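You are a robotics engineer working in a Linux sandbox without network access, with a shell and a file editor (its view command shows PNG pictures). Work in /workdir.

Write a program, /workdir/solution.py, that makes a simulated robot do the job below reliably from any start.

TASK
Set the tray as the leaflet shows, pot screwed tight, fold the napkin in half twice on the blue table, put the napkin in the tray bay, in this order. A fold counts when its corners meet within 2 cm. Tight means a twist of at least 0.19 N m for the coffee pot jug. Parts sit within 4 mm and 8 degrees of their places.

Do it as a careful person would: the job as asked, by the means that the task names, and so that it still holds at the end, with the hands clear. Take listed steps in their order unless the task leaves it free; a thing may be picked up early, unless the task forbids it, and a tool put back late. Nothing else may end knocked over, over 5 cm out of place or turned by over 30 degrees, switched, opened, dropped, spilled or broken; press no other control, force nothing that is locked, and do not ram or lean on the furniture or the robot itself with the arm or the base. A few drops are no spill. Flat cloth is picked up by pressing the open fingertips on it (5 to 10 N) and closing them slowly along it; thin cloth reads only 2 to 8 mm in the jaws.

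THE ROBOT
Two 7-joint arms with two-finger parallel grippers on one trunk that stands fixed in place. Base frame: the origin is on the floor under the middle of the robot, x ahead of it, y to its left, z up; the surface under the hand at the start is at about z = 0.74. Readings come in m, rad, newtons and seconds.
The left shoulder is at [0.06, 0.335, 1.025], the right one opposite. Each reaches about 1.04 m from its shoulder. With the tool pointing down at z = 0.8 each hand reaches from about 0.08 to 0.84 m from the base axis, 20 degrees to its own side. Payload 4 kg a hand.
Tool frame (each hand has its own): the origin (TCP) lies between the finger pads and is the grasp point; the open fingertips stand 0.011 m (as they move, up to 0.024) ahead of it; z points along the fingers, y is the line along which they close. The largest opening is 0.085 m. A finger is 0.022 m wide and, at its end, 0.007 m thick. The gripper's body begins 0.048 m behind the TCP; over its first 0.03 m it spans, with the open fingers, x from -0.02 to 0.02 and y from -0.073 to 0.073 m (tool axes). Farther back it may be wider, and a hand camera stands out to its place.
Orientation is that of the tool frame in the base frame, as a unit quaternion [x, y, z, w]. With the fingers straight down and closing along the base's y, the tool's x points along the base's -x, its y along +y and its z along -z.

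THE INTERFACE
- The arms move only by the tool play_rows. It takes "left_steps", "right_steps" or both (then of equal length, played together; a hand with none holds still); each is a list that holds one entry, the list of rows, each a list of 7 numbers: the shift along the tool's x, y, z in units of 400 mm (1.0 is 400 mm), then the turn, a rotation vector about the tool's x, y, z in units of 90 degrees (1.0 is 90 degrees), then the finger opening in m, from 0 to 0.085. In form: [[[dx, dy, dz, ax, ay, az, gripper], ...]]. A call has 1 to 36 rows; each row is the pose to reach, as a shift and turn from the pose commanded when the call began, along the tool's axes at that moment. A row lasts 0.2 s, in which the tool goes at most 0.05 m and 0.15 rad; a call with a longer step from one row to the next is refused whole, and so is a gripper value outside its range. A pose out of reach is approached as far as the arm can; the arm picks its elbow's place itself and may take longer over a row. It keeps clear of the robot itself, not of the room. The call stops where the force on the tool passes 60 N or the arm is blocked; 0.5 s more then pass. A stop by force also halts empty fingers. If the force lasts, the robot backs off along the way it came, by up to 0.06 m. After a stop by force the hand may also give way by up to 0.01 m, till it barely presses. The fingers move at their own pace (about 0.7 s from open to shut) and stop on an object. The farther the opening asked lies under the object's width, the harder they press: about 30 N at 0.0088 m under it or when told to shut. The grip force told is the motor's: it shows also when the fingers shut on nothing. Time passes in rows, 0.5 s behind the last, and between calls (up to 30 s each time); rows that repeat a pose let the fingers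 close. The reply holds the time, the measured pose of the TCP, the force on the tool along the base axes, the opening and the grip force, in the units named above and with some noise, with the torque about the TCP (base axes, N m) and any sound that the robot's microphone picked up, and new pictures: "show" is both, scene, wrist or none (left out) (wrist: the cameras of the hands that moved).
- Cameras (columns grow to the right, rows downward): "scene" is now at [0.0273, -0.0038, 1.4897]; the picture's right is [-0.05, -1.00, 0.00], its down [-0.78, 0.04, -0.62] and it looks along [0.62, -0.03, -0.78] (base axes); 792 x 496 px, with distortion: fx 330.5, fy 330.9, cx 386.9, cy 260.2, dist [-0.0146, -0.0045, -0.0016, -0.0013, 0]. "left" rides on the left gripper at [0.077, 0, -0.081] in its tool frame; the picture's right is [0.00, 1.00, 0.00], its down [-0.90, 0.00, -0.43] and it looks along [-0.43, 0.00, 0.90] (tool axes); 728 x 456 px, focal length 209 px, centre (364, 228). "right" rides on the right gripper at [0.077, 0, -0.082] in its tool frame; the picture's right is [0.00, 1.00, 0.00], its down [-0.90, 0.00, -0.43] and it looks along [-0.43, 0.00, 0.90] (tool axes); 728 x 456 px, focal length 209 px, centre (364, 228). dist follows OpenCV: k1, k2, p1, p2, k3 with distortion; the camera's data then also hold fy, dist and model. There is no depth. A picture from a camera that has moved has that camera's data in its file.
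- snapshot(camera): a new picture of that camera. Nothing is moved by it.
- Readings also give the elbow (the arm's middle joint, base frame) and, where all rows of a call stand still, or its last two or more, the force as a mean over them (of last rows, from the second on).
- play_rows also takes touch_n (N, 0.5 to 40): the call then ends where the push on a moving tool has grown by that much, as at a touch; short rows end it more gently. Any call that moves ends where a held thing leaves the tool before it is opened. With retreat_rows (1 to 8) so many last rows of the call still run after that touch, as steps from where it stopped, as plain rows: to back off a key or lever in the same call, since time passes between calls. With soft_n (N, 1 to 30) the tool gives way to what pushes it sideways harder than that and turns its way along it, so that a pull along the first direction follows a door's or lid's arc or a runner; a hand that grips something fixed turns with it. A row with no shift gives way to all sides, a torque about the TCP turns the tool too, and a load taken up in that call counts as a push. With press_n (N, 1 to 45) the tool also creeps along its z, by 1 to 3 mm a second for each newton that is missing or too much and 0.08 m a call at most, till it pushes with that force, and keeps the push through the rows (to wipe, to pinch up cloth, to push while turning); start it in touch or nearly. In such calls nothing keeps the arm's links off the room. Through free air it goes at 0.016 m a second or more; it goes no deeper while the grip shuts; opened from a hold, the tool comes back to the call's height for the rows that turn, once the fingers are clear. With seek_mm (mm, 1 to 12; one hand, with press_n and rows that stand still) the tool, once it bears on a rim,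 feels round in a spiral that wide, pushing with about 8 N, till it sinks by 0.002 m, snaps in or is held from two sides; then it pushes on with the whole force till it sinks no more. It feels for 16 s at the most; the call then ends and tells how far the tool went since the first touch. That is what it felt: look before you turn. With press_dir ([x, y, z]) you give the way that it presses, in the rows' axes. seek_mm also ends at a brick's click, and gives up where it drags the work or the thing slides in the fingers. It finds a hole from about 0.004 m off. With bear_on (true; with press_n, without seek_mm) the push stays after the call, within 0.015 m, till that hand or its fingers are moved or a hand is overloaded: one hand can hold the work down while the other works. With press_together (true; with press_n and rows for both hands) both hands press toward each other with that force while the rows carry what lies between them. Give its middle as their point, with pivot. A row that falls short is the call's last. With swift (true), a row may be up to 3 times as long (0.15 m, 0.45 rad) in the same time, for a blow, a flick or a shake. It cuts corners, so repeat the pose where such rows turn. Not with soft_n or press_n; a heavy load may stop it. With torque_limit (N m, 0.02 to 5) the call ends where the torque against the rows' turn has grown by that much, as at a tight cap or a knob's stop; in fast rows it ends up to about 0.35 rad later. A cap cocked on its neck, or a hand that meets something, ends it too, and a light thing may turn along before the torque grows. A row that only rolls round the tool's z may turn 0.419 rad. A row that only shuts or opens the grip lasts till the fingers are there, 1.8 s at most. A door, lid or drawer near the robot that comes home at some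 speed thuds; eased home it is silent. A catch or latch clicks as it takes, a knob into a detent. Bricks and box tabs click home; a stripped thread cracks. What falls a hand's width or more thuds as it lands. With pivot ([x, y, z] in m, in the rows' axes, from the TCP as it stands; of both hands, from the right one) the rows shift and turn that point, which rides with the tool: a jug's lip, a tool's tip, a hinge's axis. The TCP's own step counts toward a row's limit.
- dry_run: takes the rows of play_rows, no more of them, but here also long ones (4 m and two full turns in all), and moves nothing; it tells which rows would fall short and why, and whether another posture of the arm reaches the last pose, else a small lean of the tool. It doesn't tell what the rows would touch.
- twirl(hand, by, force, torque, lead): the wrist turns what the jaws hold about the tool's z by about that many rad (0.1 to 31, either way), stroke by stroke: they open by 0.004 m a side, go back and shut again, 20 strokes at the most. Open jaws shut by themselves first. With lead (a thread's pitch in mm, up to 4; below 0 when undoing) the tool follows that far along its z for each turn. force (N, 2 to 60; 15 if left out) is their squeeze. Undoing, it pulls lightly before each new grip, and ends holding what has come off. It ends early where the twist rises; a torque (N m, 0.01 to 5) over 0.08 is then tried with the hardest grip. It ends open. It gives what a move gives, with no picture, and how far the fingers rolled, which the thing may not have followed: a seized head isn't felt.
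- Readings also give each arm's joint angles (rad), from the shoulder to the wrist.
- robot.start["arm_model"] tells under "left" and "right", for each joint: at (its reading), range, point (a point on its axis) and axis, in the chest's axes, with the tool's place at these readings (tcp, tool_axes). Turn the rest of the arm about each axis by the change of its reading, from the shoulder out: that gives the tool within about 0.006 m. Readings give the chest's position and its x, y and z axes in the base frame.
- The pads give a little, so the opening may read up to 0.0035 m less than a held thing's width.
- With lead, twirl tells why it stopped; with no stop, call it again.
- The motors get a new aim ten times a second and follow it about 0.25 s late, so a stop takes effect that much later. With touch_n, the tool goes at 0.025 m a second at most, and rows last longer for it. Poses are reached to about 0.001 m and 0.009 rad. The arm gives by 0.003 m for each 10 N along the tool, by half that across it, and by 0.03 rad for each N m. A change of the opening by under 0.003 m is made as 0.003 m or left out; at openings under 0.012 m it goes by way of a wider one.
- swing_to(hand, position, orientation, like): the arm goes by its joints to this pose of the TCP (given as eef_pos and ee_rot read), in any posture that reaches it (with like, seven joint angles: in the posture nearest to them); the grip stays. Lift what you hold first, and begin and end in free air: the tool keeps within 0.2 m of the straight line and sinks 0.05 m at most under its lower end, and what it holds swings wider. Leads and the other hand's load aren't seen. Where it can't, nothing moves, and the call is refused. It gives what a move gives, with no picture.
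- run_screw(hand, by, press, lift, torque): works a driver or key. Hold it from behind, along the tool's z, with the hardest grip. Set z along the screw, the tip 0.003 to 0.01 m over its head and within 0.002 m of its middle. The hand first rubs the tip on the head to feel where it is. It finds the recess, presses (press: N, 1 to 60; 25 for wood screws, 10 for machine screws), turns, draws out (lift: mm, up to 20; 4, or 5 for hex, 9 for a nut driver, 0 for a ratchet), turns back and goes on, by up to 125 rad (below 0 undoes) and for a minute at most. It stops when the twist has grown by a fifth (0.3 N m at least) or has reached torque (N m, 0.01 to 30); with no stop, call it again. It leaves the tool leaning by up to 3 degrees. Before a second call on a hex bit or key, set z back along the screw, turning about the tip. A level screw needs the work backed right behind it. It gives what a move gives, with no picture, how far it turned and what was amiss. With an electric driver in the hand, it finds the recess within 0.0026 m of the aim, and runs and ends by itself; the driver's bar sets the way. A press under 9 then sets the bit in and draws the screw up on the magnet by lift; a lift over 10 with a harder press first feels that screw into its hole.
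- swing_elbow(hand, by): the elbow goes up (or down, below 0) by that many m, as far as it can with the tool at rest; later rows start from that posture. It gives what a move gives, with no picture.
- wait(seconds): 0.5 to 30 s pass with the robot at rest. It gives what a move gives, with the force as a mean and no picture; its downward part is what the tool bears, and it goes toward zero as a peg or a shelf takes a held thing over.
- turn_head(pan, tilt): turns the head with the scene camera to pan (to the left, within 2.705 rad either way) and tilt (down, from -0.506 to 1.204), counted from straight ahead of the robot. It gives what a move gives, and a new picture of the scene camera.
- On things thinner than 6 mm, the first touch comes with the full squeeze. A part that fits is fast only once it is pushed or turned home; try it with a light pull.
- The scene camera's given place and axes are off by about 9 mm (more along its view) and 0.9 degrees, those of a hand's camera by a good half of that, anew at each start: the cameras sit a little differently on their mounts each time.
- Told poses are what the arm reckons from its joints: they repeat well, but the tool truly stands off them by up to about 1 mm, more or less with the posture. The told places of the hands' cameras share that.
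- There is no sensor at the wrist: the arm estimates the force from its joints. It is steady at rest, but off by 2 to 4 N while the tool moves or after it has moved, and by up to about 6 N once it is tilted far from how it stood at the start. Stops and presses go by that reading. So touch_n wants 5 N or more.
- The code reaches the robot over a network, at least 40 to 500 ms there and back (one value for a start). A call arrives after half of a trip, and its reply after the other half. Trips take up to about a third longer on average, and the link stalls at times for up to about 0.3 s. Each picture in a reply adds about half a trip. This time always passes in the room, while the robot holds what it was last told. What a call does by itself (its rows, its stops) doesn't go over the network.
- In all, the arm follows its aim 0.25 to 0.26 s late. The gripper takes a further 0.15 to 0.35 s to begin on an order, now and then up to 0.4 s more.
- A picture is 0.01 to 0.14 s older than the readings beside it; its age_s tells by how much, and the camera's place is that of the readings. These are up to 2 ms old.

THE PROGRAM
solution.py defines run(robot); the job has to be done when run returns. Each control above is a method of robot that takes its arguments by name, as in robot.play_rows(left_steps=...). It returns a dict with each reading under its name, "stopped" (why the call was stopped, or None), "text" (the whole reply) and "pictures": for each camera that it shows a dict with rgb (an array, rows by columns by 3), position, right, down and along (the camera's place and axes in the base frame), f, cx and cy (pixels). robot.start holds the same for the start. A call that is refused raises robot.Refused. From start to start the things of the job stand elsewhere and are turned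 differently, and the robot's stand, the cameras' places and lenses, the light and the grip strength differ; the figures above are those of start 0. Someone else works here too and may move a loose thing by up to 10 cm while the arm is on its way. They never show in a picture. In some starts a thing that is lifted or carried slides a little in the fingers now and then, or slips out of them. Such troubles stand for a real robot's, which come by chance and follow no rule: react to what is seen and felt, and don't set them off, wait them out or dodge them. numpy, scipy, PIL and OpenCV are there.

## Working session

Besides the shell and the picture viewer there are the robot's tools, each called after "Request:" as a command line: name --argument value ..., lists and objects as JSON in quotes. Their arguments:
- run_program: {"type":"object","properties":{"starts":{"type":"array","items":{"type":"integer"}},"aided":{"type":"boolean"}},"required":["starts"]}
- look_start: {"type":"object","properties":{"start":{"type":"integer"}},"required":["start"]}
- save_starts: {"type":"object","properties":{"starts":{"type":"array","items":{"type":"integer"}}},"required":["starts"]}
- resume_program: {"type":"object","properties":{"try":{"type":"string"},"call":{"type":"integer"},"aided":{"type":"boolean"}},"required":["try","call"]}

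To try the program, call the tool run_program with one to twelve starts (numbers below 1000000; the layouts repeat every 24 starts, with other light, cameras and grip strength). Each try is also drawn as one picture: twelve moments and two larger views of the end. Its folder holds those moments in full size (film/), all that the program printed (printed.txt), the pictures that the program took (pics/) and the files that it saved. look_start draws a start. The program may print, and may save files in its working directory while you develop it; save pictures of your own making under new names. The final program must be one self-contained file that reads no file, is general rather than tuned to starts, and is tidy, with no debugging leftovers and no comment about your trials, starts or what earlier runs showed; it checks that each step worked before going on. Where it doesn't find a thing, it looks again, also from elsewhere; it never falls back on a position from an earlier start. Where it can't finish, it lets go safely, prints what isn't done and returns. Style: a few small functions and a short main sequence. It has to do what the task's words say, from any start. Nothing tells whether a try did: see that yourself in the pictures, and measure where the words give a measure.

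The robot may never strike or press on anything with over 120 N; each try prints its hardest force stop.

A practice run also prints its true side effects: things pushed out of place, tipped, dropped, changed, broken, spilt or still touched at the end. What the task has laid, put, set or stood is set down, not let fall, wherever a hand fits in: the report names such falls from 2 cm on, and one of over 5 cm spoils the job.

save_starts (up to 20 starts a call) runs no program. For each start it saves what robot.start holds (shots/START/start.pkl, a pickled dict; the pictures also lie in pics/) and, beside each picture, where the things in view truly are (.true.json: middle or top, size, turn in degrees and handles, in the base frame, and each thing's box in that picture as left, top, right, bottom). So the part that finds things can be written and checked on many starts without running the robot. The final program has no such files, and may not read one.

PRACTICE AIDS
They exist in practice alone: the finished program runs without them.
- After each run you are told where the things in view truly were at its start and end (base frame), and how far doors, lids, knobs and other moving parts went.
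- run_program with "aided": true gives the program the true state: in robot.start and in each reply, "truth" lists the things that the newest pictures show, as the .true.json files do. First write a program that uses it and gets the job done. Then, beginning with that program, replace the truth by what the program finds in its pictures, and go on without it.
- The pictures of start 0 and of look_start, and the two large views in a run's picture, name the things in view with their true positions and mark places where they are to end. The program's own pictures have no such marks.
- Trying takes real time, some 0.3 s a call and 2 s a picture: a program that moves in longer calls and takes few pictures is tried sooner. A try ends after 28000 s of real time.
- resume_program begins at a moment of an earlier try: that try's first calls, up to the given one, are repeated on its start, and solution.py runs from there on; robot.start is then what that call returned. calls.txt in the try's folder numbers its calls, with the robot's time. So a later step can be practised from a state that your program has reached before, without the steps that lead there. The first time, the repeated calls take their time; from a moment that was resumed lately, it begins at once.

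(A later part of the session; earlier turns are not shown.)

Request:
run_program --starts '[1203,1218,1227,1251,1275,1242,1266,1219,1243,1258,1234,1229]' --aided true

```text
start 1203: the program ran to its end; ended at 148 s after 57 calls; force stops 0; side effects: none; picture: runs/080_start1203/film.png
truly, at the start (base frame, m): coffee pot boiler middle [0.829, -0.126, 0.772], turned -115.0 degrees; coffee funnel middle [0.52, -0.388, 0.779], turned -96.0 degrees; filter gasket middle [0.512, -0.458, 0.762], turned -96.0 degrees; coffee pot lid middle [0.722, -0.093, 0.757], turned -93.0 degrees; demitasse middle [0.642, -0.683, 0.762], turned 11.0 degrees; demitasse middle [0.537, -0.553, 0.762], turned 161.0 degrees; blue sugar bowl middle [0.548, -0.074, 0.758], turned -85.0 degrees; sugar bowl lid middle [0.624, -0.128, 0.755], turned -107.0 degrees; coffee pot jug middle [0.529, -0.2, 0.775], turned 96.0 degrees; napkin middle [0.678, 0.186, 0.74], its own corners [[0.57, 0.38, 0.741], [0.487, 0.089, 0.741], [0.778, 0.0, 0.741], [0.86, 0.291, 0.742]], 100% lying open; blue table top [0.815, -0.15, 0.74], turned -90.0 degrees; tray bay top [0.72, -0.482, 0.745], turned -90.0 degrees; funnel rest middle [0.516, -0.423, 0.759], turned -96.0 degrees; coffee tray middle [0.72, -0.4, 0.75], turned -90.0 degrees
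truly, at the end (base frame, m): coffee pot boiler middle [0.829, -0.126, 0.772], turned -115.0 degrees; coffee funnel middle [0.52, -0.388, 0.779], turned -96.0 degrees; filter gasket middle [0.512, -0.458, 0.762], turned -96.0 degrees; coffee pot lid middle [0.722, -0.093, 0.757], turned -93.0 degrees; demitasse middle [0.642, -0.683, 0.762], turned 11.0 degrees; demitasse middle [0.537, -0.553, 0.762], turned 161.0 degrees; blue sugar bowl middle [0.548, -0.074, 0.758], turned -85.0 degrees; sugar bowl lid middle [0.624, -0.128, 0.755], turned -107.0 degrees; coffee pot jug middle [0.529, -0.2, 0.775], turned 96.0 degrees; napkin middle [0.715, -0.499, 0.752], its own corners [[0.641, -0.559, 0.748], [0.643, -0.567, 0.747], [0.651, -0.564, 0.747], [0.652, -0.563, 0.752]], 25% lying open; blue table top [0.815, -0.15, 0.74], turned -90.0 degrees; tray bay top [0.72, -0.482, 0.745], turned -90.0 degrees; coffee tray middle [0.72, -0.4, 0.75], turned -90.0 degrees; funnel rest middle [0.516, -0.423, 0.759], turned -96.0 degrees; coffee tray leaflet middle [0.999, -0.43, 0.873], turned -102.0 degrees

start 1218: the program ran to its end; ended at 162 s after 64 calls; force stops 0; side effects: none; picture: runs/080_start1218/film.png
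truly, at the start (base frame, m): coffee pot boiler middle [0.805, -0.078, 0.772], turned -114.0 degrees; coffee funnel middle [0.531, -0.25, 0.779], turned -102.0 degrees; filter gasket middle [0.516, -0.319, 0.762], turned -102.0 degrees; coffee pot lid middle [0.7, -0.08, 0.757], turned -90.0 degrees; demitasse middle [0.554, -0.439, 0.762], turned 45.0 degrees; demitasse middle [0.651, -0.594, 0.762], turned 28.0 degrees; blue sugar bowl middle [0.525, -0.021, 0.758], turned -159.0 degrees; sugar bowl lid middle [0.624, -0.097, 0.755], turned -89.0 degrees; coffee pot jug middle [0.518, -0.13, 0.775], turned -11.0 degrees; napkin middle [0.686, 0.198, 0.74], its own corners [[0.523, 0.349, 0.741], [0.535, 0.047, 0.741], [0.839, 0.053, 0.741], [0.827, 0.355, 0.742]], 100% lying open; blue table top [0.815, -0.1, 0.74], turned -90.0 degrees; tray bay top [0.72, -0.432, 0.745], turned -90.0 degrees; funnel rest middle [0.524, -0.284, 0.759], turned -102.0 degrees; coffee tray middle [0.72, -0.35, 0.75], turned -90.0 degrees
truly, at the end (base frame, m): coffee pot boiler middle [0.805, -0.078, 0.772], turned -114.0 degrees; coffee funnel middle [0.531, -0.25, 0.779], turned -102.0 degrees; filter gasket middle [0.516, -0.319, 0.762], turned -102.0 degrees; coffee pot lid middle [0.7, -0.08, 0.757], turned -90.0 degrees; demitasse middle [0.554, -0.439, 0.762], turned 45.0 degrees; demitasse middle [0.651, -0.594, 0.762], turned 28.0 degrees; blue sugar bowl middle [0.525, -0.021, 0.758], turned -159.0 degrees; sugar bowl lid middle [0.624, -0.097, 0.755], turned -89.0 degrees; coffee pot jug middle [0.518, -0.13, 0.775], turned -11.0 degrees; napkin middle [0.715, -0.452, 0.751], its own corners [[0.641, -0.513, 0.749], [0.642, -0.517, 0.747], [0.645, -0.514, 0.747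], [0.653, -0.517, 0.751]], 25% lying open; blue table top [0.815, -0.1, 0.74], turned -90.0 degrees; tray bay top [0.72, -0.432, 0.745], turned -90.0 degrees; coffee tray middle [0.72, -0.35, 0.75], turned -90.0 degrees; funnel rest middle [0.524, -0.284, 0.759], turned -102.0 degrees; coffee tray leaflet middle [1.01, -0.255, 0.873], turned -89.0 degrees

start 1227: the program ran to its end; ended at 143 s after 57 calls; force stops 0; side effects: none; picture: runs/080_start1227/film.png
truly, at the start (base frame, m): coffee pot boiler middle [0.829, -0.126, 0.772], turned -115.0 degrees; coffee funnel middle [0.52, -0.388, 0.779], turned -96.0 degrees; filter gasket middle [0.512, -0.458, 0.762], turned -96.0 degrees; coffee pot lid middle [0.722, -0.093, 0.757], turned -93.0 degrees; demitasse middle [0.642, -0.683, 0.762], turned 11.0 degrees; demitasse middle [0.537, -0.553, 0.762], turned 161.0 degrees; blue sugar bowl middle [0.548, -0.074, 0.758], turned -85.0 degrees; sugar bowl lid middle [0.624, -0.128, 0.755], turned -107.0 degrees; coffee pot jug middle [0.529, -0.2, 0.775], turned 96.0 degrees; napkin middle [0.678, 0.186, 0.74], its own corners [[0.57, 0.38, 0.741], [0.487, 0.089, 0.741], [0.778, 0.0, 0.741], [0.86, 0.291, 0.742]], 100% lying open; blue table top [0.815, -0.15, 0.74], turned -90.0 degrees; tray bay top [0.72, -0.482, 0.745], turned -90.0 degrees; funnel rest middle [0.516, -0.423, 0.759], turned -96.0 degrees; coffee tray middle [0.72, -0.4, 0.75], turned -90.0 degrees
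truly, at the end (base frame, m): coffee pot boiler middle [0.829, -0.126, 0.772], turned -115.0 degrees; coffee funnel middle [0.52, -0.388, 0.779], turned -96.0 degrees; filter gasket middle [0.512, -0.458, 0.762], turned -96.0 degrees; coffee pot lid middle [0.722, -0.093, 0.757], turned -93.0 degrees; demitasse middle [0.642, -0.683, 0.762], turned 11.0 degrees; demitasse middle [0.537, -0.553, 0.762], turned 161.0 degrees; blue sugar bowl middle [0.548, -0.074, 0.758], turned -85.0 degrees; sugar bowl lid middle [0.624, -0.128, 0.755], turned -107.0 degrees; coffee pot jug middle [0.529, -0.2, 0.775], turned 96.0 degrees; napkin middle [0.718, -0.503, 0.75], its own corners [[0.642, -0.563, 0.748], [0.643, -0.566, 0.747], [0.647, -0.563, 0.747], [0.658, -0.572, 0.75]], 26% lying open; blue table top [0.815, -0.15, 0.74], turned -90.0 degrees; tray bay top [0.72, -0.482, 0.745], turned -90.0 degrees; coffee tray middle [0.72, -0.4, 0.75], turned -90.0 degrees; funnel rest middle [0.516, -0.423, 0.759], turned -96.0 degrees; coffee tray leaflet middle [0.999, -0.43, 0.873], turned -102.0 degrees

start 1251: the program ran to its end; ended at 153 s after 57 calls; force stops 0; side effects: none; picture: runs/080_start1251/film.png
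truly, at the start (base frame, m): coffee pot boiler middle [0.829, -0.126, 0.772], turned -115.0 degrees; coffee funnel middle [0.52, -0.388, 0.779], turned -96.0 degrees; filter gasket middle [0.512, -0.458, 0.762], turned -96.0 degrees; coffee pot lid middle [0.722, -0.093, 0.757], turned -93.0 degrees; demitasse middle [0.642, -0.683, 0.762], turned 11.0 degrees; demitasse middle [0.537, -0.553, 0.762], turned 161.0 degrees; blue sugar bowl middle [0.548, -0.074, 0.758], turned -85.0 degrees; sugar bowl lid middle [0.624, -0.128, 0.755], turned -107.0 degrees; coffee pot jug middle [0.529, -0.2, 0.775], turned 96.0 degrees; napkin middle [0.678, 0.186, 0.74], its own corners [[0.57, 0.38, 0.741], [0.487, 0.089, 0.741], [0.778, 0.0, 0.741], [0.86, 0.291, 0.742]], 100% lying open; blue table top [0.815, -0.15, 0.74], turned -90.0 degrees; tray bay top [0.72, -0.482, 0.745], turned -90.0 degrees; funnel rest middle [0.516, -0.423, 0.759], turned -96.0 degrees; coffee tray middle [0.72, -0.4, 0.75], turned -90.0 degrees
truly, at the end (base frame, m): coffee pot boiler middle [0.829, -0.126, 0.772], turned -115.0 degrees; coffee funnel middle [0.52, -0.388, 0.779], turned -96.0 degrees; filter gasket middle [0.512, -0.458, 0.762], turned -96.0 degrees; coffee pot lid middle [0.722, -0.093, 0.757], turned -93.0 degrees; demitasse middle [0.642, -0.683, 0.762], turned 11.0 degrees; demitasse middle [0.537, -0.553, 0.762], turned 161.0 degrees; blue sugar bowl middle [0.548, -0.074, 0.758], turned -85.0 degrees; sugar bowl lid middle [0.624, -0.128, 0.755], turned -107.0 degrees; coffee pot jug middle [0.529, -0.2, 0.775], turned 96.0 degrees; napkin middle [0.714, -0.498, 0.752], its own corners [[0.641, -0.561, 0.747], [0.647, -0.565, 0.747], [0.656, -0.563, 0.747],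 [0.646, -0.565, 0.75]], 24% lying open; blue table top [0.815, -0.15, 0.74], turned -90.0 degrees; tray bay top [0.72, -0.482, 0.745], turned -90.0 degrees; coffee tray middle [0.72, -0.4, 0.75], turned -90.0 degrees; funnel rest middle [0.516, -0.423, 0.759], turned -96.0 degrees; coffee tray leaflet middle [0.999, -0.43, 0.873], turned -102.0 degrees

start 1275: the program ran to its end; ended at 152 s after 57 calls; force stops 0; side effects: none; picture: runs/080_start1275/film.png
truly, at the start (base frame, m): coffee pot boiler middle [0.829, -0.126, 0.772], turned -115.0 degrees; coffee funnel middle [0.52, -0.388, 0.779], turned -96.0 degrees; filter gasket middle [0.512, -0.458, 0.762], turned -96.0 degrees; coffee pot lid middle [0.722, -0.093, 0.757], turned -93.0 degrees; demitasse middle [0.642, -0.683, 0.762], turned 11.0 degrees; demitasse middle [0.537, -0.553, 0.762], turned 161.0 degrees; blue sugar bowl middle [0.548, -0.074, 0.758], turned -85.0 degrees; sugar bowl lid middle [0.624, -0.128, 0.755], turned -107.0 degrees; coffee pot jug middle [0.529, -0.2, 0.775], turned 96.0 degrees; napkin middle [0.678, 0.186, 0.74], its own corners [[0.57, 0.38, 0.741], [0.487, 0.089, 0.741], [0.778, 0.0, 0.741], [0.86, 0.291, 0.742]], 100% lying open; blue table top [0.815, -0.15, 0.74], turned -90.0 degrees; tray bay top [0.72, -0.482, 0.745], turned -90.0 degrees; funnel rest middle [0.516, -0.423, 0.759], turned -96.0 degrees; coffee tray middle [0.72, -0.4, 0.75], turned -90.0 degrees
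truly, at the end (base frame, m): coffee pot boiler middle [0.829, -0.126, 0.772], turned -115.0 degrees; coffee funnel middle [0.52, -0.388, 0.779], turned -96.0 degrees; filter gasket middle [0.512, -0.458, 0.762], turned -96.0 degrees; coffee pot lid middle [0.722, -0.093, 0.757], turned -93.0 degrees; demitasse middle [0.642, -0.683, 0.762], turned 11.0 degrees; demitasse middle [0.537, -0.553, 0.762], turned 161.0 degrees; blue sugar bowl middle [0.548, -0.074, 0.758], turned -85.0 degrees; sugar bowl lid middle [0.624, -0.128, 0.755], turned -107.0 degrees; coffee pot jug middle [0.529, -0.2, 0.775], turned 96.0 degrees; napkin middle [0.713, -0.497, 0.752], its own corners [[0.638, -0.56, 0.748], [0.644, -0.568, 0.747], [0.649, -0.564, 0.747], [0.649, -0.562, 0.754]], 24% lying open; blue table top [0.815, -0.15, 0.74], turned -90.0 degrees; tray bay top [0.72, -0.482, 0.745], turned -90.0 degrees; coffee tray middle [0.72, -0.4, 0.75], turned -90.0 degrees; funnel rest middle [0.516, -0.423, 0.759], turned -96.0 degrees; coffee tray leaflet middle [0.999, -0.43, 0.873], turned -102.0 degrees

start 1242: the program ran to its end; ended at 171 s after 64 calls; force stops 0; side effects: none; picture: runs/080_start1242/film.png
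truly, at the start (base frame, m): coffee pot boiler middle [0.805, -0.078, 0.772], turned -114.0 degrees; coffee funnel middle [0.531, -0.25, 0.779], turned -102.0 degrees; filter gasket middle [0.517, -0.319, 0.762], turned -102.0 degrees; coffee pot lid middle [0.7, -0.08, 0.757], turned -90.0 degrees; demitasse middle [0.554, -0.439, 0.762], turned 45.0 degrees; demitasse middle [0.651, -0.593, 0.762], turned 28.0 degrees; blue sugar bowl middle [0.525, -0.021, 0.758], turned -159.0 degrees; sugar bowl lid middle [0.624, -0.097, 0.755], turned -89.0 degrees; coffee pot jug middle [0.518, -0.13, 0.775], turned -11.0 degrees; napkin middle [0.686, 0.198, 0.74], its own corners [[0.523, 0.349, 0.741], [0.535, 0.047, 0.741], [0.839, 0.053, 0.741], [0.827, 0.355, 0.742]], 100% lying open; blue table top [0.815, -0.1, 0.74], turned -90.0 degrees; tray bay top [0.72, -0.432, 0.745], turned -90.0 degrees; funnel rest middle [0.524, -0.284, 0.759], turned -102.0 degrees; coffee tray middle [0.72, -0.35, 0.75], turned -90.0 degrees
truly, at the end (base frame, m): coffee pot boiler middle [0.805, -0.078, 0.772], turned -114.0 degrees; coffee funnel middle [0.531, -0.25, 0.779], turned -102.0 degrees; filter gasket middle [0.517, -0.319, 0.762], turned -102.0 degrees; coffee pot lid middle [0.7, -0.08, 0.757], turned -90.0 degrees; demitasse middle [0.554, -0.439, 0.762], turned 45.0 degrees; demitasse middle [0.651, -0.593, 0.762], turned 28.0 degrees; blue sugar bowl middle [0.525, -0.021, 0.758], turned -159.0 degrees; sugar bowl lid middle [0.624, -0.097, 0.755], turned -89.0 degrees; coffee pot jug middle [0.518, -0.13, 0.775], turned -11.0 degrees; napkin middle [0.71, -0.438, 0.753], its own corners [[0.641, -0.522, 0.747], [0.64, -0.507, 0.747], [0.646, -0.501, 0.747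], [0.641, -0.51, 0.751]], 26% lying open; blue table top [0.815, -0.1, 0.74], turned -90.0 degrees; tray bay top [0.72, -0.432, 0.745], turned -90.0 degrees; coffee tray middle [0.72, -0.35, 0.75], turned -90.0 degrees; funnel rest middle [0.524, -0.284, 0.759], turned -102.0 degrees; coffee tray leaflet middle [1.01, -0.255, 0.873], turned -89.0 degrees

start 1266: the program ran to its end; ended at 173 s after 64 calls; force stops 0; side effects: none; picture: runs/080_start1266/film.png
truly, at the start (base frame, m): coffee pot boiler middle [0.805, -0.078, 0.772], turned -114.0 degrees; coffee funnel middle [0.531, -0.25, 0.779], turned -102.0 degrees; filter gasket middle [0.516, -0.319, 0.762], turned -102.0 degrees; coffee pot lid middle [0.7, -0.08, 0.757], turned -90.0 degrees; demitasse middle [0.554, -0.439, 0.762], turned 45.0 degrees; demitasse middle [0.651, -0.594, 0.762], turned 28.0 degrees; blue sugar bowl middle [0.525, -0.021, 0.758], turned -159.0 degrees; sugar bowl lid middle [0.624, -0.097, 0.755], turned -89.0 degrees; coffee pot jug middle [0.518, -0.13, 0.775], turned -11.0 degrees; napkin middle [0.686, 0.198, 0.74], its own corners [[0.523, 0.349, 0.741], [0.535, 0.047, 0.741], [0.839, 0.053, 0.741], [0.827, 0.355, 0.742]], 100% lying open; blue table top [0.815, -0.1, 0.74], turned -90.0 degrees; tray bay top [0.72, -0.432, 0.745], turned -90.0 degrees; funnel rest middle [0.524, -0.284, 0.759], turned -102.0 degrees; coffee tray middle [0.72, -0.35, 0.75], turned -90.0 degrees
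truly, at the end (base frame, m): coffee pot boiler middle [0.805, -0.078, 0.772], turned -114.0 degrees; coffee funnel middle [0.531, -0.25, 0.779], turned -102.0 degrees; filter gasket middle [0.516, -0.319, 0.762], turned -102.0 degrees; coffee pot lid middle [0.7, -0.08, 0.757], turned -90.0 degrees; demitasse middle [0.554, -0.439, 0.762], turned 45.0 degrees; demitasse middle [0.651, -0.594, 0.762], turned 28.0 degrees; blue sugar bowl middle [0.525, -0.021, 0.758], turned -159.0 degrees; sugar bowl lid middle [0.624, -0.097, 0.755], turned -89.0 degrees; coffee pot jug middle [0.518, -0.13, 0.775], turned -11.0 degrees; napkin middle [0.721, -0.448, 0.753], its own corners [[0.649, -0.511, 0.749], [0.644, -0.512, 0.748], [0.655, -0.513, 0.747], [0.656, -0.513, 0.753]], 24% lying open; blue table top [0.815, -0.1, 0.74], turned -90.0 degrees; tray bay top [0.72, -0.432, 0.745], turned -90.0 degrees; coffee tray middle [0.72, -0.35, 0.75], turned -90.0 degrees; funnel rest middle [0.524, -0.284, 0.759], turned -102.0 degrees; coffee tray leaflet middle [1.01, -0.255, 0.873], turned -89.0 degrees

start 1219: the program ran to its end; ended at 148 s after 57 calls; force stops 0; side effects: none; picture: runs/080_start1219/film.png
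truly, at the start (base frame, m): coffee pot boiler middle [0.836, -0.073, 0.772], turned -102.0 degrees; coffee funnel middle [0.496, -0.315, 0.779], turned -97.0 degrees; filter gasket middle [0.487, -0.384, 0.762], turned -97.0 degrees; coffee pot lid middle [0.714, -0.078, 0.757], turned -68.0 degrees; demitasse middle [0.477, -0.476, 0.762], turned 150.0 degrees; demitasse middle [0.616, -0.626, 0.762], turned 51.0 degrees; blue sugar bowl middle [0.471, -0.034, 0.758], turned -80.0 degrees; sugar bowl lid middle [0.579, -0.07, 0.755], turned -172.0 degrees; coffee pot jug middle [0.487, -0.141, 0.775], turned 89.0 degrees; napkin middle [0.606, 0.219, 0.74], its own corners [[0.447, 0.374, 0.741], [0.452, 0.071, 0.741], [0.755, 0.07, 0.741], [0.751, 0.372, 0.742]], 100% lying open; blue table top [0.765, -0.1, 0.74], turned -90.0 degrees; tray bay top [0.67, -0.432, 0.745], turned -90.0 degrees; funnel rest middle [0.491, -0.35, 0.759], turned -97.0 degrees; coffee tray middle [0.67, -0.35, 0.75], turned -90.0 degrees
truly, at the end (base frame, m): coffee pot boiler middle [0.836, -0.073, 0.772], turned -102.0 degrees; coffee funnel middle [0.496, -0.315, 0.779], turned -97.0 degrees; filter gasket middle [0.487, -0.384, 0.762], turned -97.0 degrees; coffee pot lid middle [0.714, -0.078, 0.757], turned -68.0 degrees; demitasse middle [0.477, -0.476, 0.762], turned 150.0 degrees; demitasse middle [0.616, -0.626, 0.762], turned 51.0 degrees; blue sugar bowl middle [0.471, -0.034, 0.758], turned -80.0 degrees; sugar bowl lid middle [0.579, -0.07, 0.755], turned -172.0 degrees; coffee pot jug middle [0.487, -0.141, 0.775], turned 89.0 degrees; napkin middle [0.664, -0.445, 0.754], its own corners [[0.592, -0.522, 0.748], [0.593, -0.517, 0.747], [0.598, -0.515, 0.747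], [0.595, -0.507, 0.752]], 24% lying open; blue table top [0.765, -0.1, 0.74], turned -90.0 degrees; tray bay top [0.67, -0.432, 0.745], turned -90.0 degrees; coffee tray middle [0.67, -0.35, 0.75], turned -90.0 degrees; funnel rest middle [0.491, -0.35, 0.759], turned -97.0 degrees

start 1243: the program ran to its end; ended at 155 s after 57 calls; force stops 0; side effects: none; picture: runs/080_start1243/film.png
truly, at the start (base frame, m): coffee pot boiler middle [0.836, -0.073, 0.772], turned -102.0 degrees; coffee funnel middle [0.496, -0.315, 0.779], turned -97.0 degrees; filter gasket middle [0.487, -0.384, 0.762], turned -97.0 degrees; coffee pot lid middle [0.714, -0.078, 0.757], turned -68.0 degrees; demitasse middle [0.477, -0.476, 0.762], turned 150.0 degrees; demitasse middle [0.616, -0.626, 0.762], turned 51.0 degrees; blue sugar bowl middle [0.471, -0.034, 0.758], turned -80.0 degrees; sugar bowl lid middle [0.579, -0.07, 0.755], turned -172.0 degrees; coffee pot jug middle [0.487, -0.141, 0.775], turned 89.0 degrees; napkin middle [0.606, 0.219, 0.74], its own corners [[0.447, 0.374, 0.741], [0.452, 0.071, 0.741], [0.755, 0.07, 0.741], [0.751, 0.372, 0.742]], 100% lying open; blue table top [0.765, -0.1, 0.74], turned -90.0 degrees; tray bay top [0.67, -0.432, 0.745], turned -90.0 degrees; funnel rest middle [0.491, -0.35, 0.759], turned -97.0 degrees; coffee tray middle [0.67, -0.35, 0.75], turned -90.0 degrees
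truly, at the end (base frame, m): coffee pot boiler middle [0.836, -0.073, 0.772], turned -102.0 degrees; coffee funnel middle [0.496, -0.315, 0.779], turned -97.0 degrees; filter gasket middle [0.487, -0.384, 0.762], turned -97.0 degrees; coffee pot lid middle [0.714, -0.078, 0.757], turned -68.0 degrees; demitasse middle [0.477, -0.476, 0.762], turned 150.0 degrees; demitasse middle [0.616, -0.626, 0.762], turned 51.0 degrees; blue sugar bowl middle [0.471, -0.034, 0.758], turned -80.0 degrees; sugar bowl lid middle [0.579, -0.07, 0.755], turned -172.0 degrees; coffee pot jug middle [0.487, -0.141, 0.775], turned 89.0 degrees; napkin middle [0.663, -0.441, 0.752], its own corners [[0.59, -0.501, 0.748], [0.598, -0.516, 0.747], [0.605, -0.509, 0.747], [0.599, -0.506, 0.75]], 26% lying open; blue table top [0.765, -0.1, 0.74], turned -90.0 degrees; tray bay top [0.67, -0.432, 0.745], turned -90.0 degrees; coffee tray middle [0.67, -0.35, 0.75], turned -90.0 degrees; funnel rest middle [0.491, -0.35, 0.759], turned -97.0 degrees

start 1258: the program ran to its end; ended at 144 s after 57 calls; force stops 0; side effects: none; picture: runs/080_start1258/film.png
truly, at the start (base frame, m): coffee pot boiler middle [0.891, -0.11, 0.772], turned -92.0 degrees; coffee funnel middle [0.482, -0.268, 0.779], turned -85.0 degrees; filter gasket middle [0.488, -0.338, 0.762], turned -85.0 degrees; coffee pot lid middle [0.698, -0.054, 0.757], turned -78.0 degrees; demitasse middle [0.488, -0.432, 0.762], turned -109.0 degrees; demitasse middle [0.472, -0.583, 0.762], turned 137.0 degrees; blue sugar bowl middle [0.481, -0.033, 0.758], turned -105.0 degrees; sugar bowl lid middle [0.615, -0.082, 0.755], turned -90.0 degrees; coffee pot jug middle [0.473, -0.139,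 0.775], turned -22.0 degrees; napkin middle [0.696, 0.169, 0.74], its own corners [[0.542, 0.329, 0.741], [0.537, 0.027, 0.741], [0.84, 0.015, 0.741], [0.846, 0.317, 0.742]], 100% lying open; blue table top [0.765, -0.1, 0.74], turned -90.0 degrees; tray bay top [0.67, -0.432, 0.745], turned -90.0 degrees; funnel rest middle [0.485, -0.303, 0.759], turned -85.0 degrees; coffee tray middle [0.67, -0.35, 0.75], turned -90.0 degrees; coffee tray leaflet middle [0.912, -0.403, 0.873], turned -88.0 degrees
truly, at the end (base frame, m): coffee pot boiler middle [0.891, -0.11, 0.772], turned -92.0 degrees; coffee funnel middle [0.482, -0.268, 0.779], turned -85.0 degrees; filter gasket middle [0.488, -0.338, 0.762], turned -85.0 degrees; coffee pot lid middle [0.698, -0.054, 0.757], turned -78.0 degrees; demitasse middle [0.488, -0.432, 0.762], turned -109.0 degrees; demitasse middle [0.472, -0.583, 0.762], turned 137.0 degrees; blue sugar bowl middle [0.481, -0.033, 0.758], turned -105.0 degrees; sugar bowl lid middle [0.615, -0.082, 0.755], turned -90.0 degrees; coffee pot jug middle [0.473, -0.139, 0.775], turned -22.0 degrees; napkin middle [0.665, -0.447, 0.751], its own corners [[0.593, -0.508, 0.749], [0.588, -0.511, 0.747], [0.595, -0.509, 0.747], [0.602, -0.51, 0.753]], 25% lying open; blue table top [0.765, -0.1, 0.74], turned -90.0 degrees; tray bay top [0.67, -0.432, 0.745], turned -90.0 degrees; coffee tray middle [0.67, -0.35, 0.75], turned -90.0 degrees; funnel rest middle [0.485, -0.303, 0.759], turned -85.0 degrees; coffee tray leaflet middle [0.912, -0.403, 0.873], turned -88.0 degrees

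start 1234: the program ran to its end; ended at 146 s after 57 calls; force stops 0; side effects: none; picture: runs/080_start1234/film.png
truly, at the start (base frame, m): coffee pot boiler middle [0.891, -0.11, 0.772], turned -92.0 degrees; coffee funnel middle [0.482, -0.268, 0.779], turned -85.0 degrees; filter gasket middle [0.488, -0.338, 0.762], turned -85.0 degrees; coffee pot lid middle [0.698, -0.054, 0.757], turned -78.0 degrees; demitasse middle [0.488, -0.432, 0.762], turned -109.0 degrees; demitasse middle [0.472, -0.583, 0.762], turned 137.0 degrees; blue sugar bowl middle [0.481, -0.033, 0.758], turned -105.0 degrees; sugar bowl lid middle [0.615, -0.082, 0.755], turned -90.0 degrees; coffee pot jug middle [0.473, -0.139, 0.775], turned -22.0 degrees; napkin middle [0.696, 0.169, 0.74], its own corners [[0.542, 0.329, 0.741], [0.537, 0.027, 0.741], [0.84, 0.015, 0.741], [0.846, 0.317, 0.742]], 100% lying open; blue table top [0.765, -0.1, 0.74], turned -90.0 degrees; tray bay top [0.67, -0.432, 0.745], turned -90.0 degrees; coffee tray middle [0.67, -0.35, 0.75], turned -90.0 degrees; funnel rest middle [0.485, -0.303, 0.759], turned -85.0 degrees; coffee tray leaflet middle [0.912, -0.403, 0.873], turned -88.0 degrees
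truly, at the end (base frame, m): coffee pot boiler middle [0.891, -0.11, 0.772], turned -92.0 degrees; coffee funnel middle [0.482, -0.268, 0.779], turned -85.0 degrees; filter gasket middle [0.488, -0.338, 0.762], turned -85.0 degrees; coffee pot lid middle [0.698, -0.054, 0.757], turned -78.0 degrees; demitasse middle [0.488, -0.432, 0.762], turned -109.0 degrees; demitasse middle [0.472, -0.583, 0.762], turned 137.0 degrees; blue sugar bowl middle [0.481, -0.033, 0.758], turned -105.0 degrees; sugar bowl lid middle [0.615, -0.082, 0.755], turned -90.0 degrees; coffee pot jug middle [0.473, -0.139, 0.775], turned -22.0 degrees; napkin middle [0.663, -0.452, 0.75], its own corners [[0.587, -0.509, 0.748], [0.593, -0.517, 0.748], [0.598, -0.514, 0.747], [0.6, -0.523, 0.75]], 25% lying open; blue table top [0.765, -0.1, 0.74], turned -90.0 degrees; tray bay top [0.67, -0.432, 0.745], turned -90.0 degrees; coffee tray middle [0.67, -0.35, 0.75], turned -90.0 degrees; funnel rest middle [0.485, -0.303, 0.759], turned -85.0 degrees; coffee tray leaflet middle [0.912, -0.403, 0.873], turned -88.0 degrees

start 1229: the program ran to its end; ended at 155 s after 57 calls; force stops 0; side effects: none; picture: runs/080_start1229/film.png
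truly, at the start (base frame, m): coffee pot boiler middle [0.7, -0.075, 0.772], turned -90.0 degrees; coffee funnel middle [0.425, -0.244, 0.779], turned -86.0 degrees; filter gasket middle [0.43, -0.314, 0.762], turned -86.0 degrees; coffee pot lid middle [0.603, -0.097, 0.757], turned -91.0 degrees; demitasse middle [0.455, -0.478, 0.762], turned -108.0 degrees; demitasse middle [0.472, -0.629, 0.762], turned 56.0 degrees; blue sugar bowl middle [0.847, -0.047, 0.758], turned 162.0 degrees; sugar bowl lid middle [0.548, -0.012, 0.755], turned -84.0 degrees; coffee pot jug middle [0.41, -0.106, 0.775], turned 100.0 degrees; napkin middle [0.571, 0.205, 0.74], its own corners [[0.374, 0.306, 0.741], [0.467, 0.019, 0.741], [0.758, 0.108, 0.741], [0.664, 0.395, 0.742]], 100% lying open; blue table top [0.715, -0.1, 0.74], turned -90.0 degrees; tray bay top [0.62, -0.432, 0.745], turned -90.0 degrees; coffee tray middle [0.62, -0.35, 0.75], turned -90.0 degrees; funnel rest middle [0.427, -0.279, 0.759], turned -86.0 degrees; coffee tray leaflet middle [0.889, -0.34, 0.873], turned -96.0 degrees
truly, at the end (base frame, m): coffee pot boiler middle [0.7, -0.075, 0.772], turned -90.0 degrees; coffee funnel middle [0.425, -0.244, 0.779], turned -86.0 degrees; filter gasket middle [0.43, -0.314, 0.762], turned -86.0 degrees; coffee pot lid middle [0.603, -0.097, 0.757], turned -91.0 degrees; demitasse middle [0.455, -0.478, 0.762], turned -108.0 degrees; demitasse middle [0.472, -0.629, 0.762], turned 56.0 degrees; blue sugar bowl middle [0.847, -0.047, 0.758], turned 162.0 degrees; sugar bowl lid middle [0.548, -0.012, 0.755], turned -84.0 degrees; coffee pot jug middle [0.41, -0.106, 0.775], turned 100.0 degrees; napkin middle [0.615, -0.445, 0.751], its own corners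 [[0.546, -0.504, 0.749], [0.54, -0.514, 0.748], [0.548, -0.513, 0.747], [0.554, -0.508, 0.752]], 26% lying open; blue table top [0.715, -0.1, 0.74], turned -90.0 degrees; tray bay top [0.62, -0.432, 0.745], turned -90.0 degrees; coffee tray middle [0.62, -0.35, 0.75], turned -90.0 degrees; funnel rest middle [0.427, -0.279, 0.759], turned -86.0 degrees; coffee tray leaflet middle [0.889, -0.34, 0.873], turned -96.0 degrees
```

```bash
cd /workdir && K=over python dev/t14.py 080; grep -l "NOT OK" runs/080_*/log.txt
```

```text
080 1227 len 134 slack 35 slide   4 top 43 edge 454| after len 134 slide   0 c0  -0   4 c3  14  -4 b  -3   5| S 17 18 0.42
080 1251 len 134 slack 39 slide  -1 top 33 edge 454| after len 138 slide   1 c0  -5   6 c3   0   6 b  -6   7| S 12 15 0.42
080 1266 len 134 slack 37 slide   2 top 42 edge 454| after len 136 slide  -1 c0   3   2 c3  10   2 b  -6   7| S 15 13 0.27
080 1234 len 134 slack 35 slide   0 top 44 edge 404| after len 135 slide  -0 c0  -6   7 c3  10  -7 b  -1   4| S 22 19 0.27
080 1203 len 138 slack 29 slide  -1 top 41 edge 454| after len 140 slide   0 c0  -4   8 c3   8   6 b  -3   5| S 17 12 0.42
080 1258 len 138 slack 27 slide   0 top 42 edge 404| after len 140 slide   0 c0   2   2 c3  12   2 b  -3   5| S 18 15 0.27
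080 1218 len 140 slack 22 slide   3 top 43 edge 454| after len 142 slide   0 c0  -0   2 c3  12   2 b  -3   3| S 17 13 0.27
080 1242 len 140 slack 31 slide  -8 top 41 edge 454| after len 138 slide   2 c0   1 -14 c3   5  -6 b  -4   3| S 16 22 0.27
080 1243 len 141 slack 32 slide -10 top 40 edge 404| after len 141 slide  -4 c0  -5  12 c3   5   7 b  -4   0| S 17 17 0.42
080 1275 len 141 slack 22 slide   0 top 42 edge 454| after len 144 slide   0 c0  -5   8 c3   7   4 b  -2   3| S 14 13 0.27
080 1229 len 142 slack 30 slide  -9 top 40 edge 354| after len 142 slide  -1 c0   4   8 c3  10  10 b  -5   5| S 17 16 0.27
080 1219 len 146 slack 15 slide  -2 top 31 edge 404| after len 148 slide   0 c0   2  -4 c3   4   8 b  -3   5| S 14 16 0.42
runs/080_start1203/log.txt
runs/080_start1218/log.txt
runs/080_start1227/log.txt
runs/080_start1242/log.txt
runs/080_start1251/log.txt
runs/080_start1266/log.txt
runs/080_start1275/log.txt
```

```bash
cd /workdir; ls runs | tail -30; grep "NOT OK" runs/080_*/log.txt | head -20; echo; grep -c "NOT OK" runs/077_*/log.txt runs/069_*/log.txt 2>/dev/null | head -30
```

```text
078_start1229
078_start1234
078_start1243
078_start1251
078_start1253
078_start1258
079_start1203
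079_start1218
079_start1219
079_start1227
079_start1234
079_start1242
079_start1243
079_start1251
079_start1258
079_start1266
079_start1275
079_start1299
080_start1203
080_start1218
080_start1219
080_start1227
080_start1229
080_start1234
080_start1242
080_start1243
080_start1251
080_start1258
080_start1266
080_start1275
runs/080_start1203/log.txt:69 NOT OK right [-1.9 -8.7 5.8] [0.96 1.24 -0.8 0.99 1.45 1.3 2.87] None
runs/080_start1218/log.txt:87 NOT OK right [-2.9 -10.1 5.1] [0.96 1.24 -0.81 0.99 1.45 1.3 2.87] None
runs/080_start1227/log.txt:68 NOT OK right [-2.8 -7.6 4.2] [0.96 1.25 -0.83 0.99 1.47 1.3 2.88] None
runs/080_start1242/log.txt:93 NOT OK right [-1.9 -9.2 4.3] [0.96 1.25 -0.82 0.99 1.47 1.31 2.87] None
runs/080_start1251/log.txt:71 NOT OK right [-3.2 -14.1 7.1] [0.96 1.24 -0.81 1 1.45 1.31 2.87] None
runs/080_start1266/log.txt:95 NOT OK right [-2.3 -9.3 6.3] [0.96 1.24 -0.82 1 1.47 1.31 2.86] None
runs/080_start1275/log.txt:73 NOT OK right [-1.7 -8.8 4.8] [0.96 1.24 -0.81 0.98 1.45 1.3 2.88] None

runs/077_start1203/log.txt:0
runs/077_start1205/log.txt:0
runs/077_start1210/log.txt:0
runs/077_start1218/log.txt:1
runs/077_start1219/log.txt:0
runs/077_start1227/log.txt:1
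runs/077_start1229/log.txt:0
runs/077_start1234/log.txt:0
runs/077_start1243/log.txt:0
runs/077_start1251/log.txt:1
runs/077_start1253/log.txt:0
runs/077_start1258/log.txt:0
runs/069_start1203/log.txt:1
runs/069_start1205/log.txt:0
runs/069_start1210/log.txt:0
runs/069_start1219/log.txt:1
runs/069_start1227/log.txt:1
runs/069_start1229/log.txt:0
runs/069_start1234/log.txt:0
runs/069_start1243/log.txt:0
runs/069_start1251/log.txt:1
runs/069_start1253/log.txt:0
runs/069_start1258/log.txt:0
runs/069_start1275/log.txt:1
```

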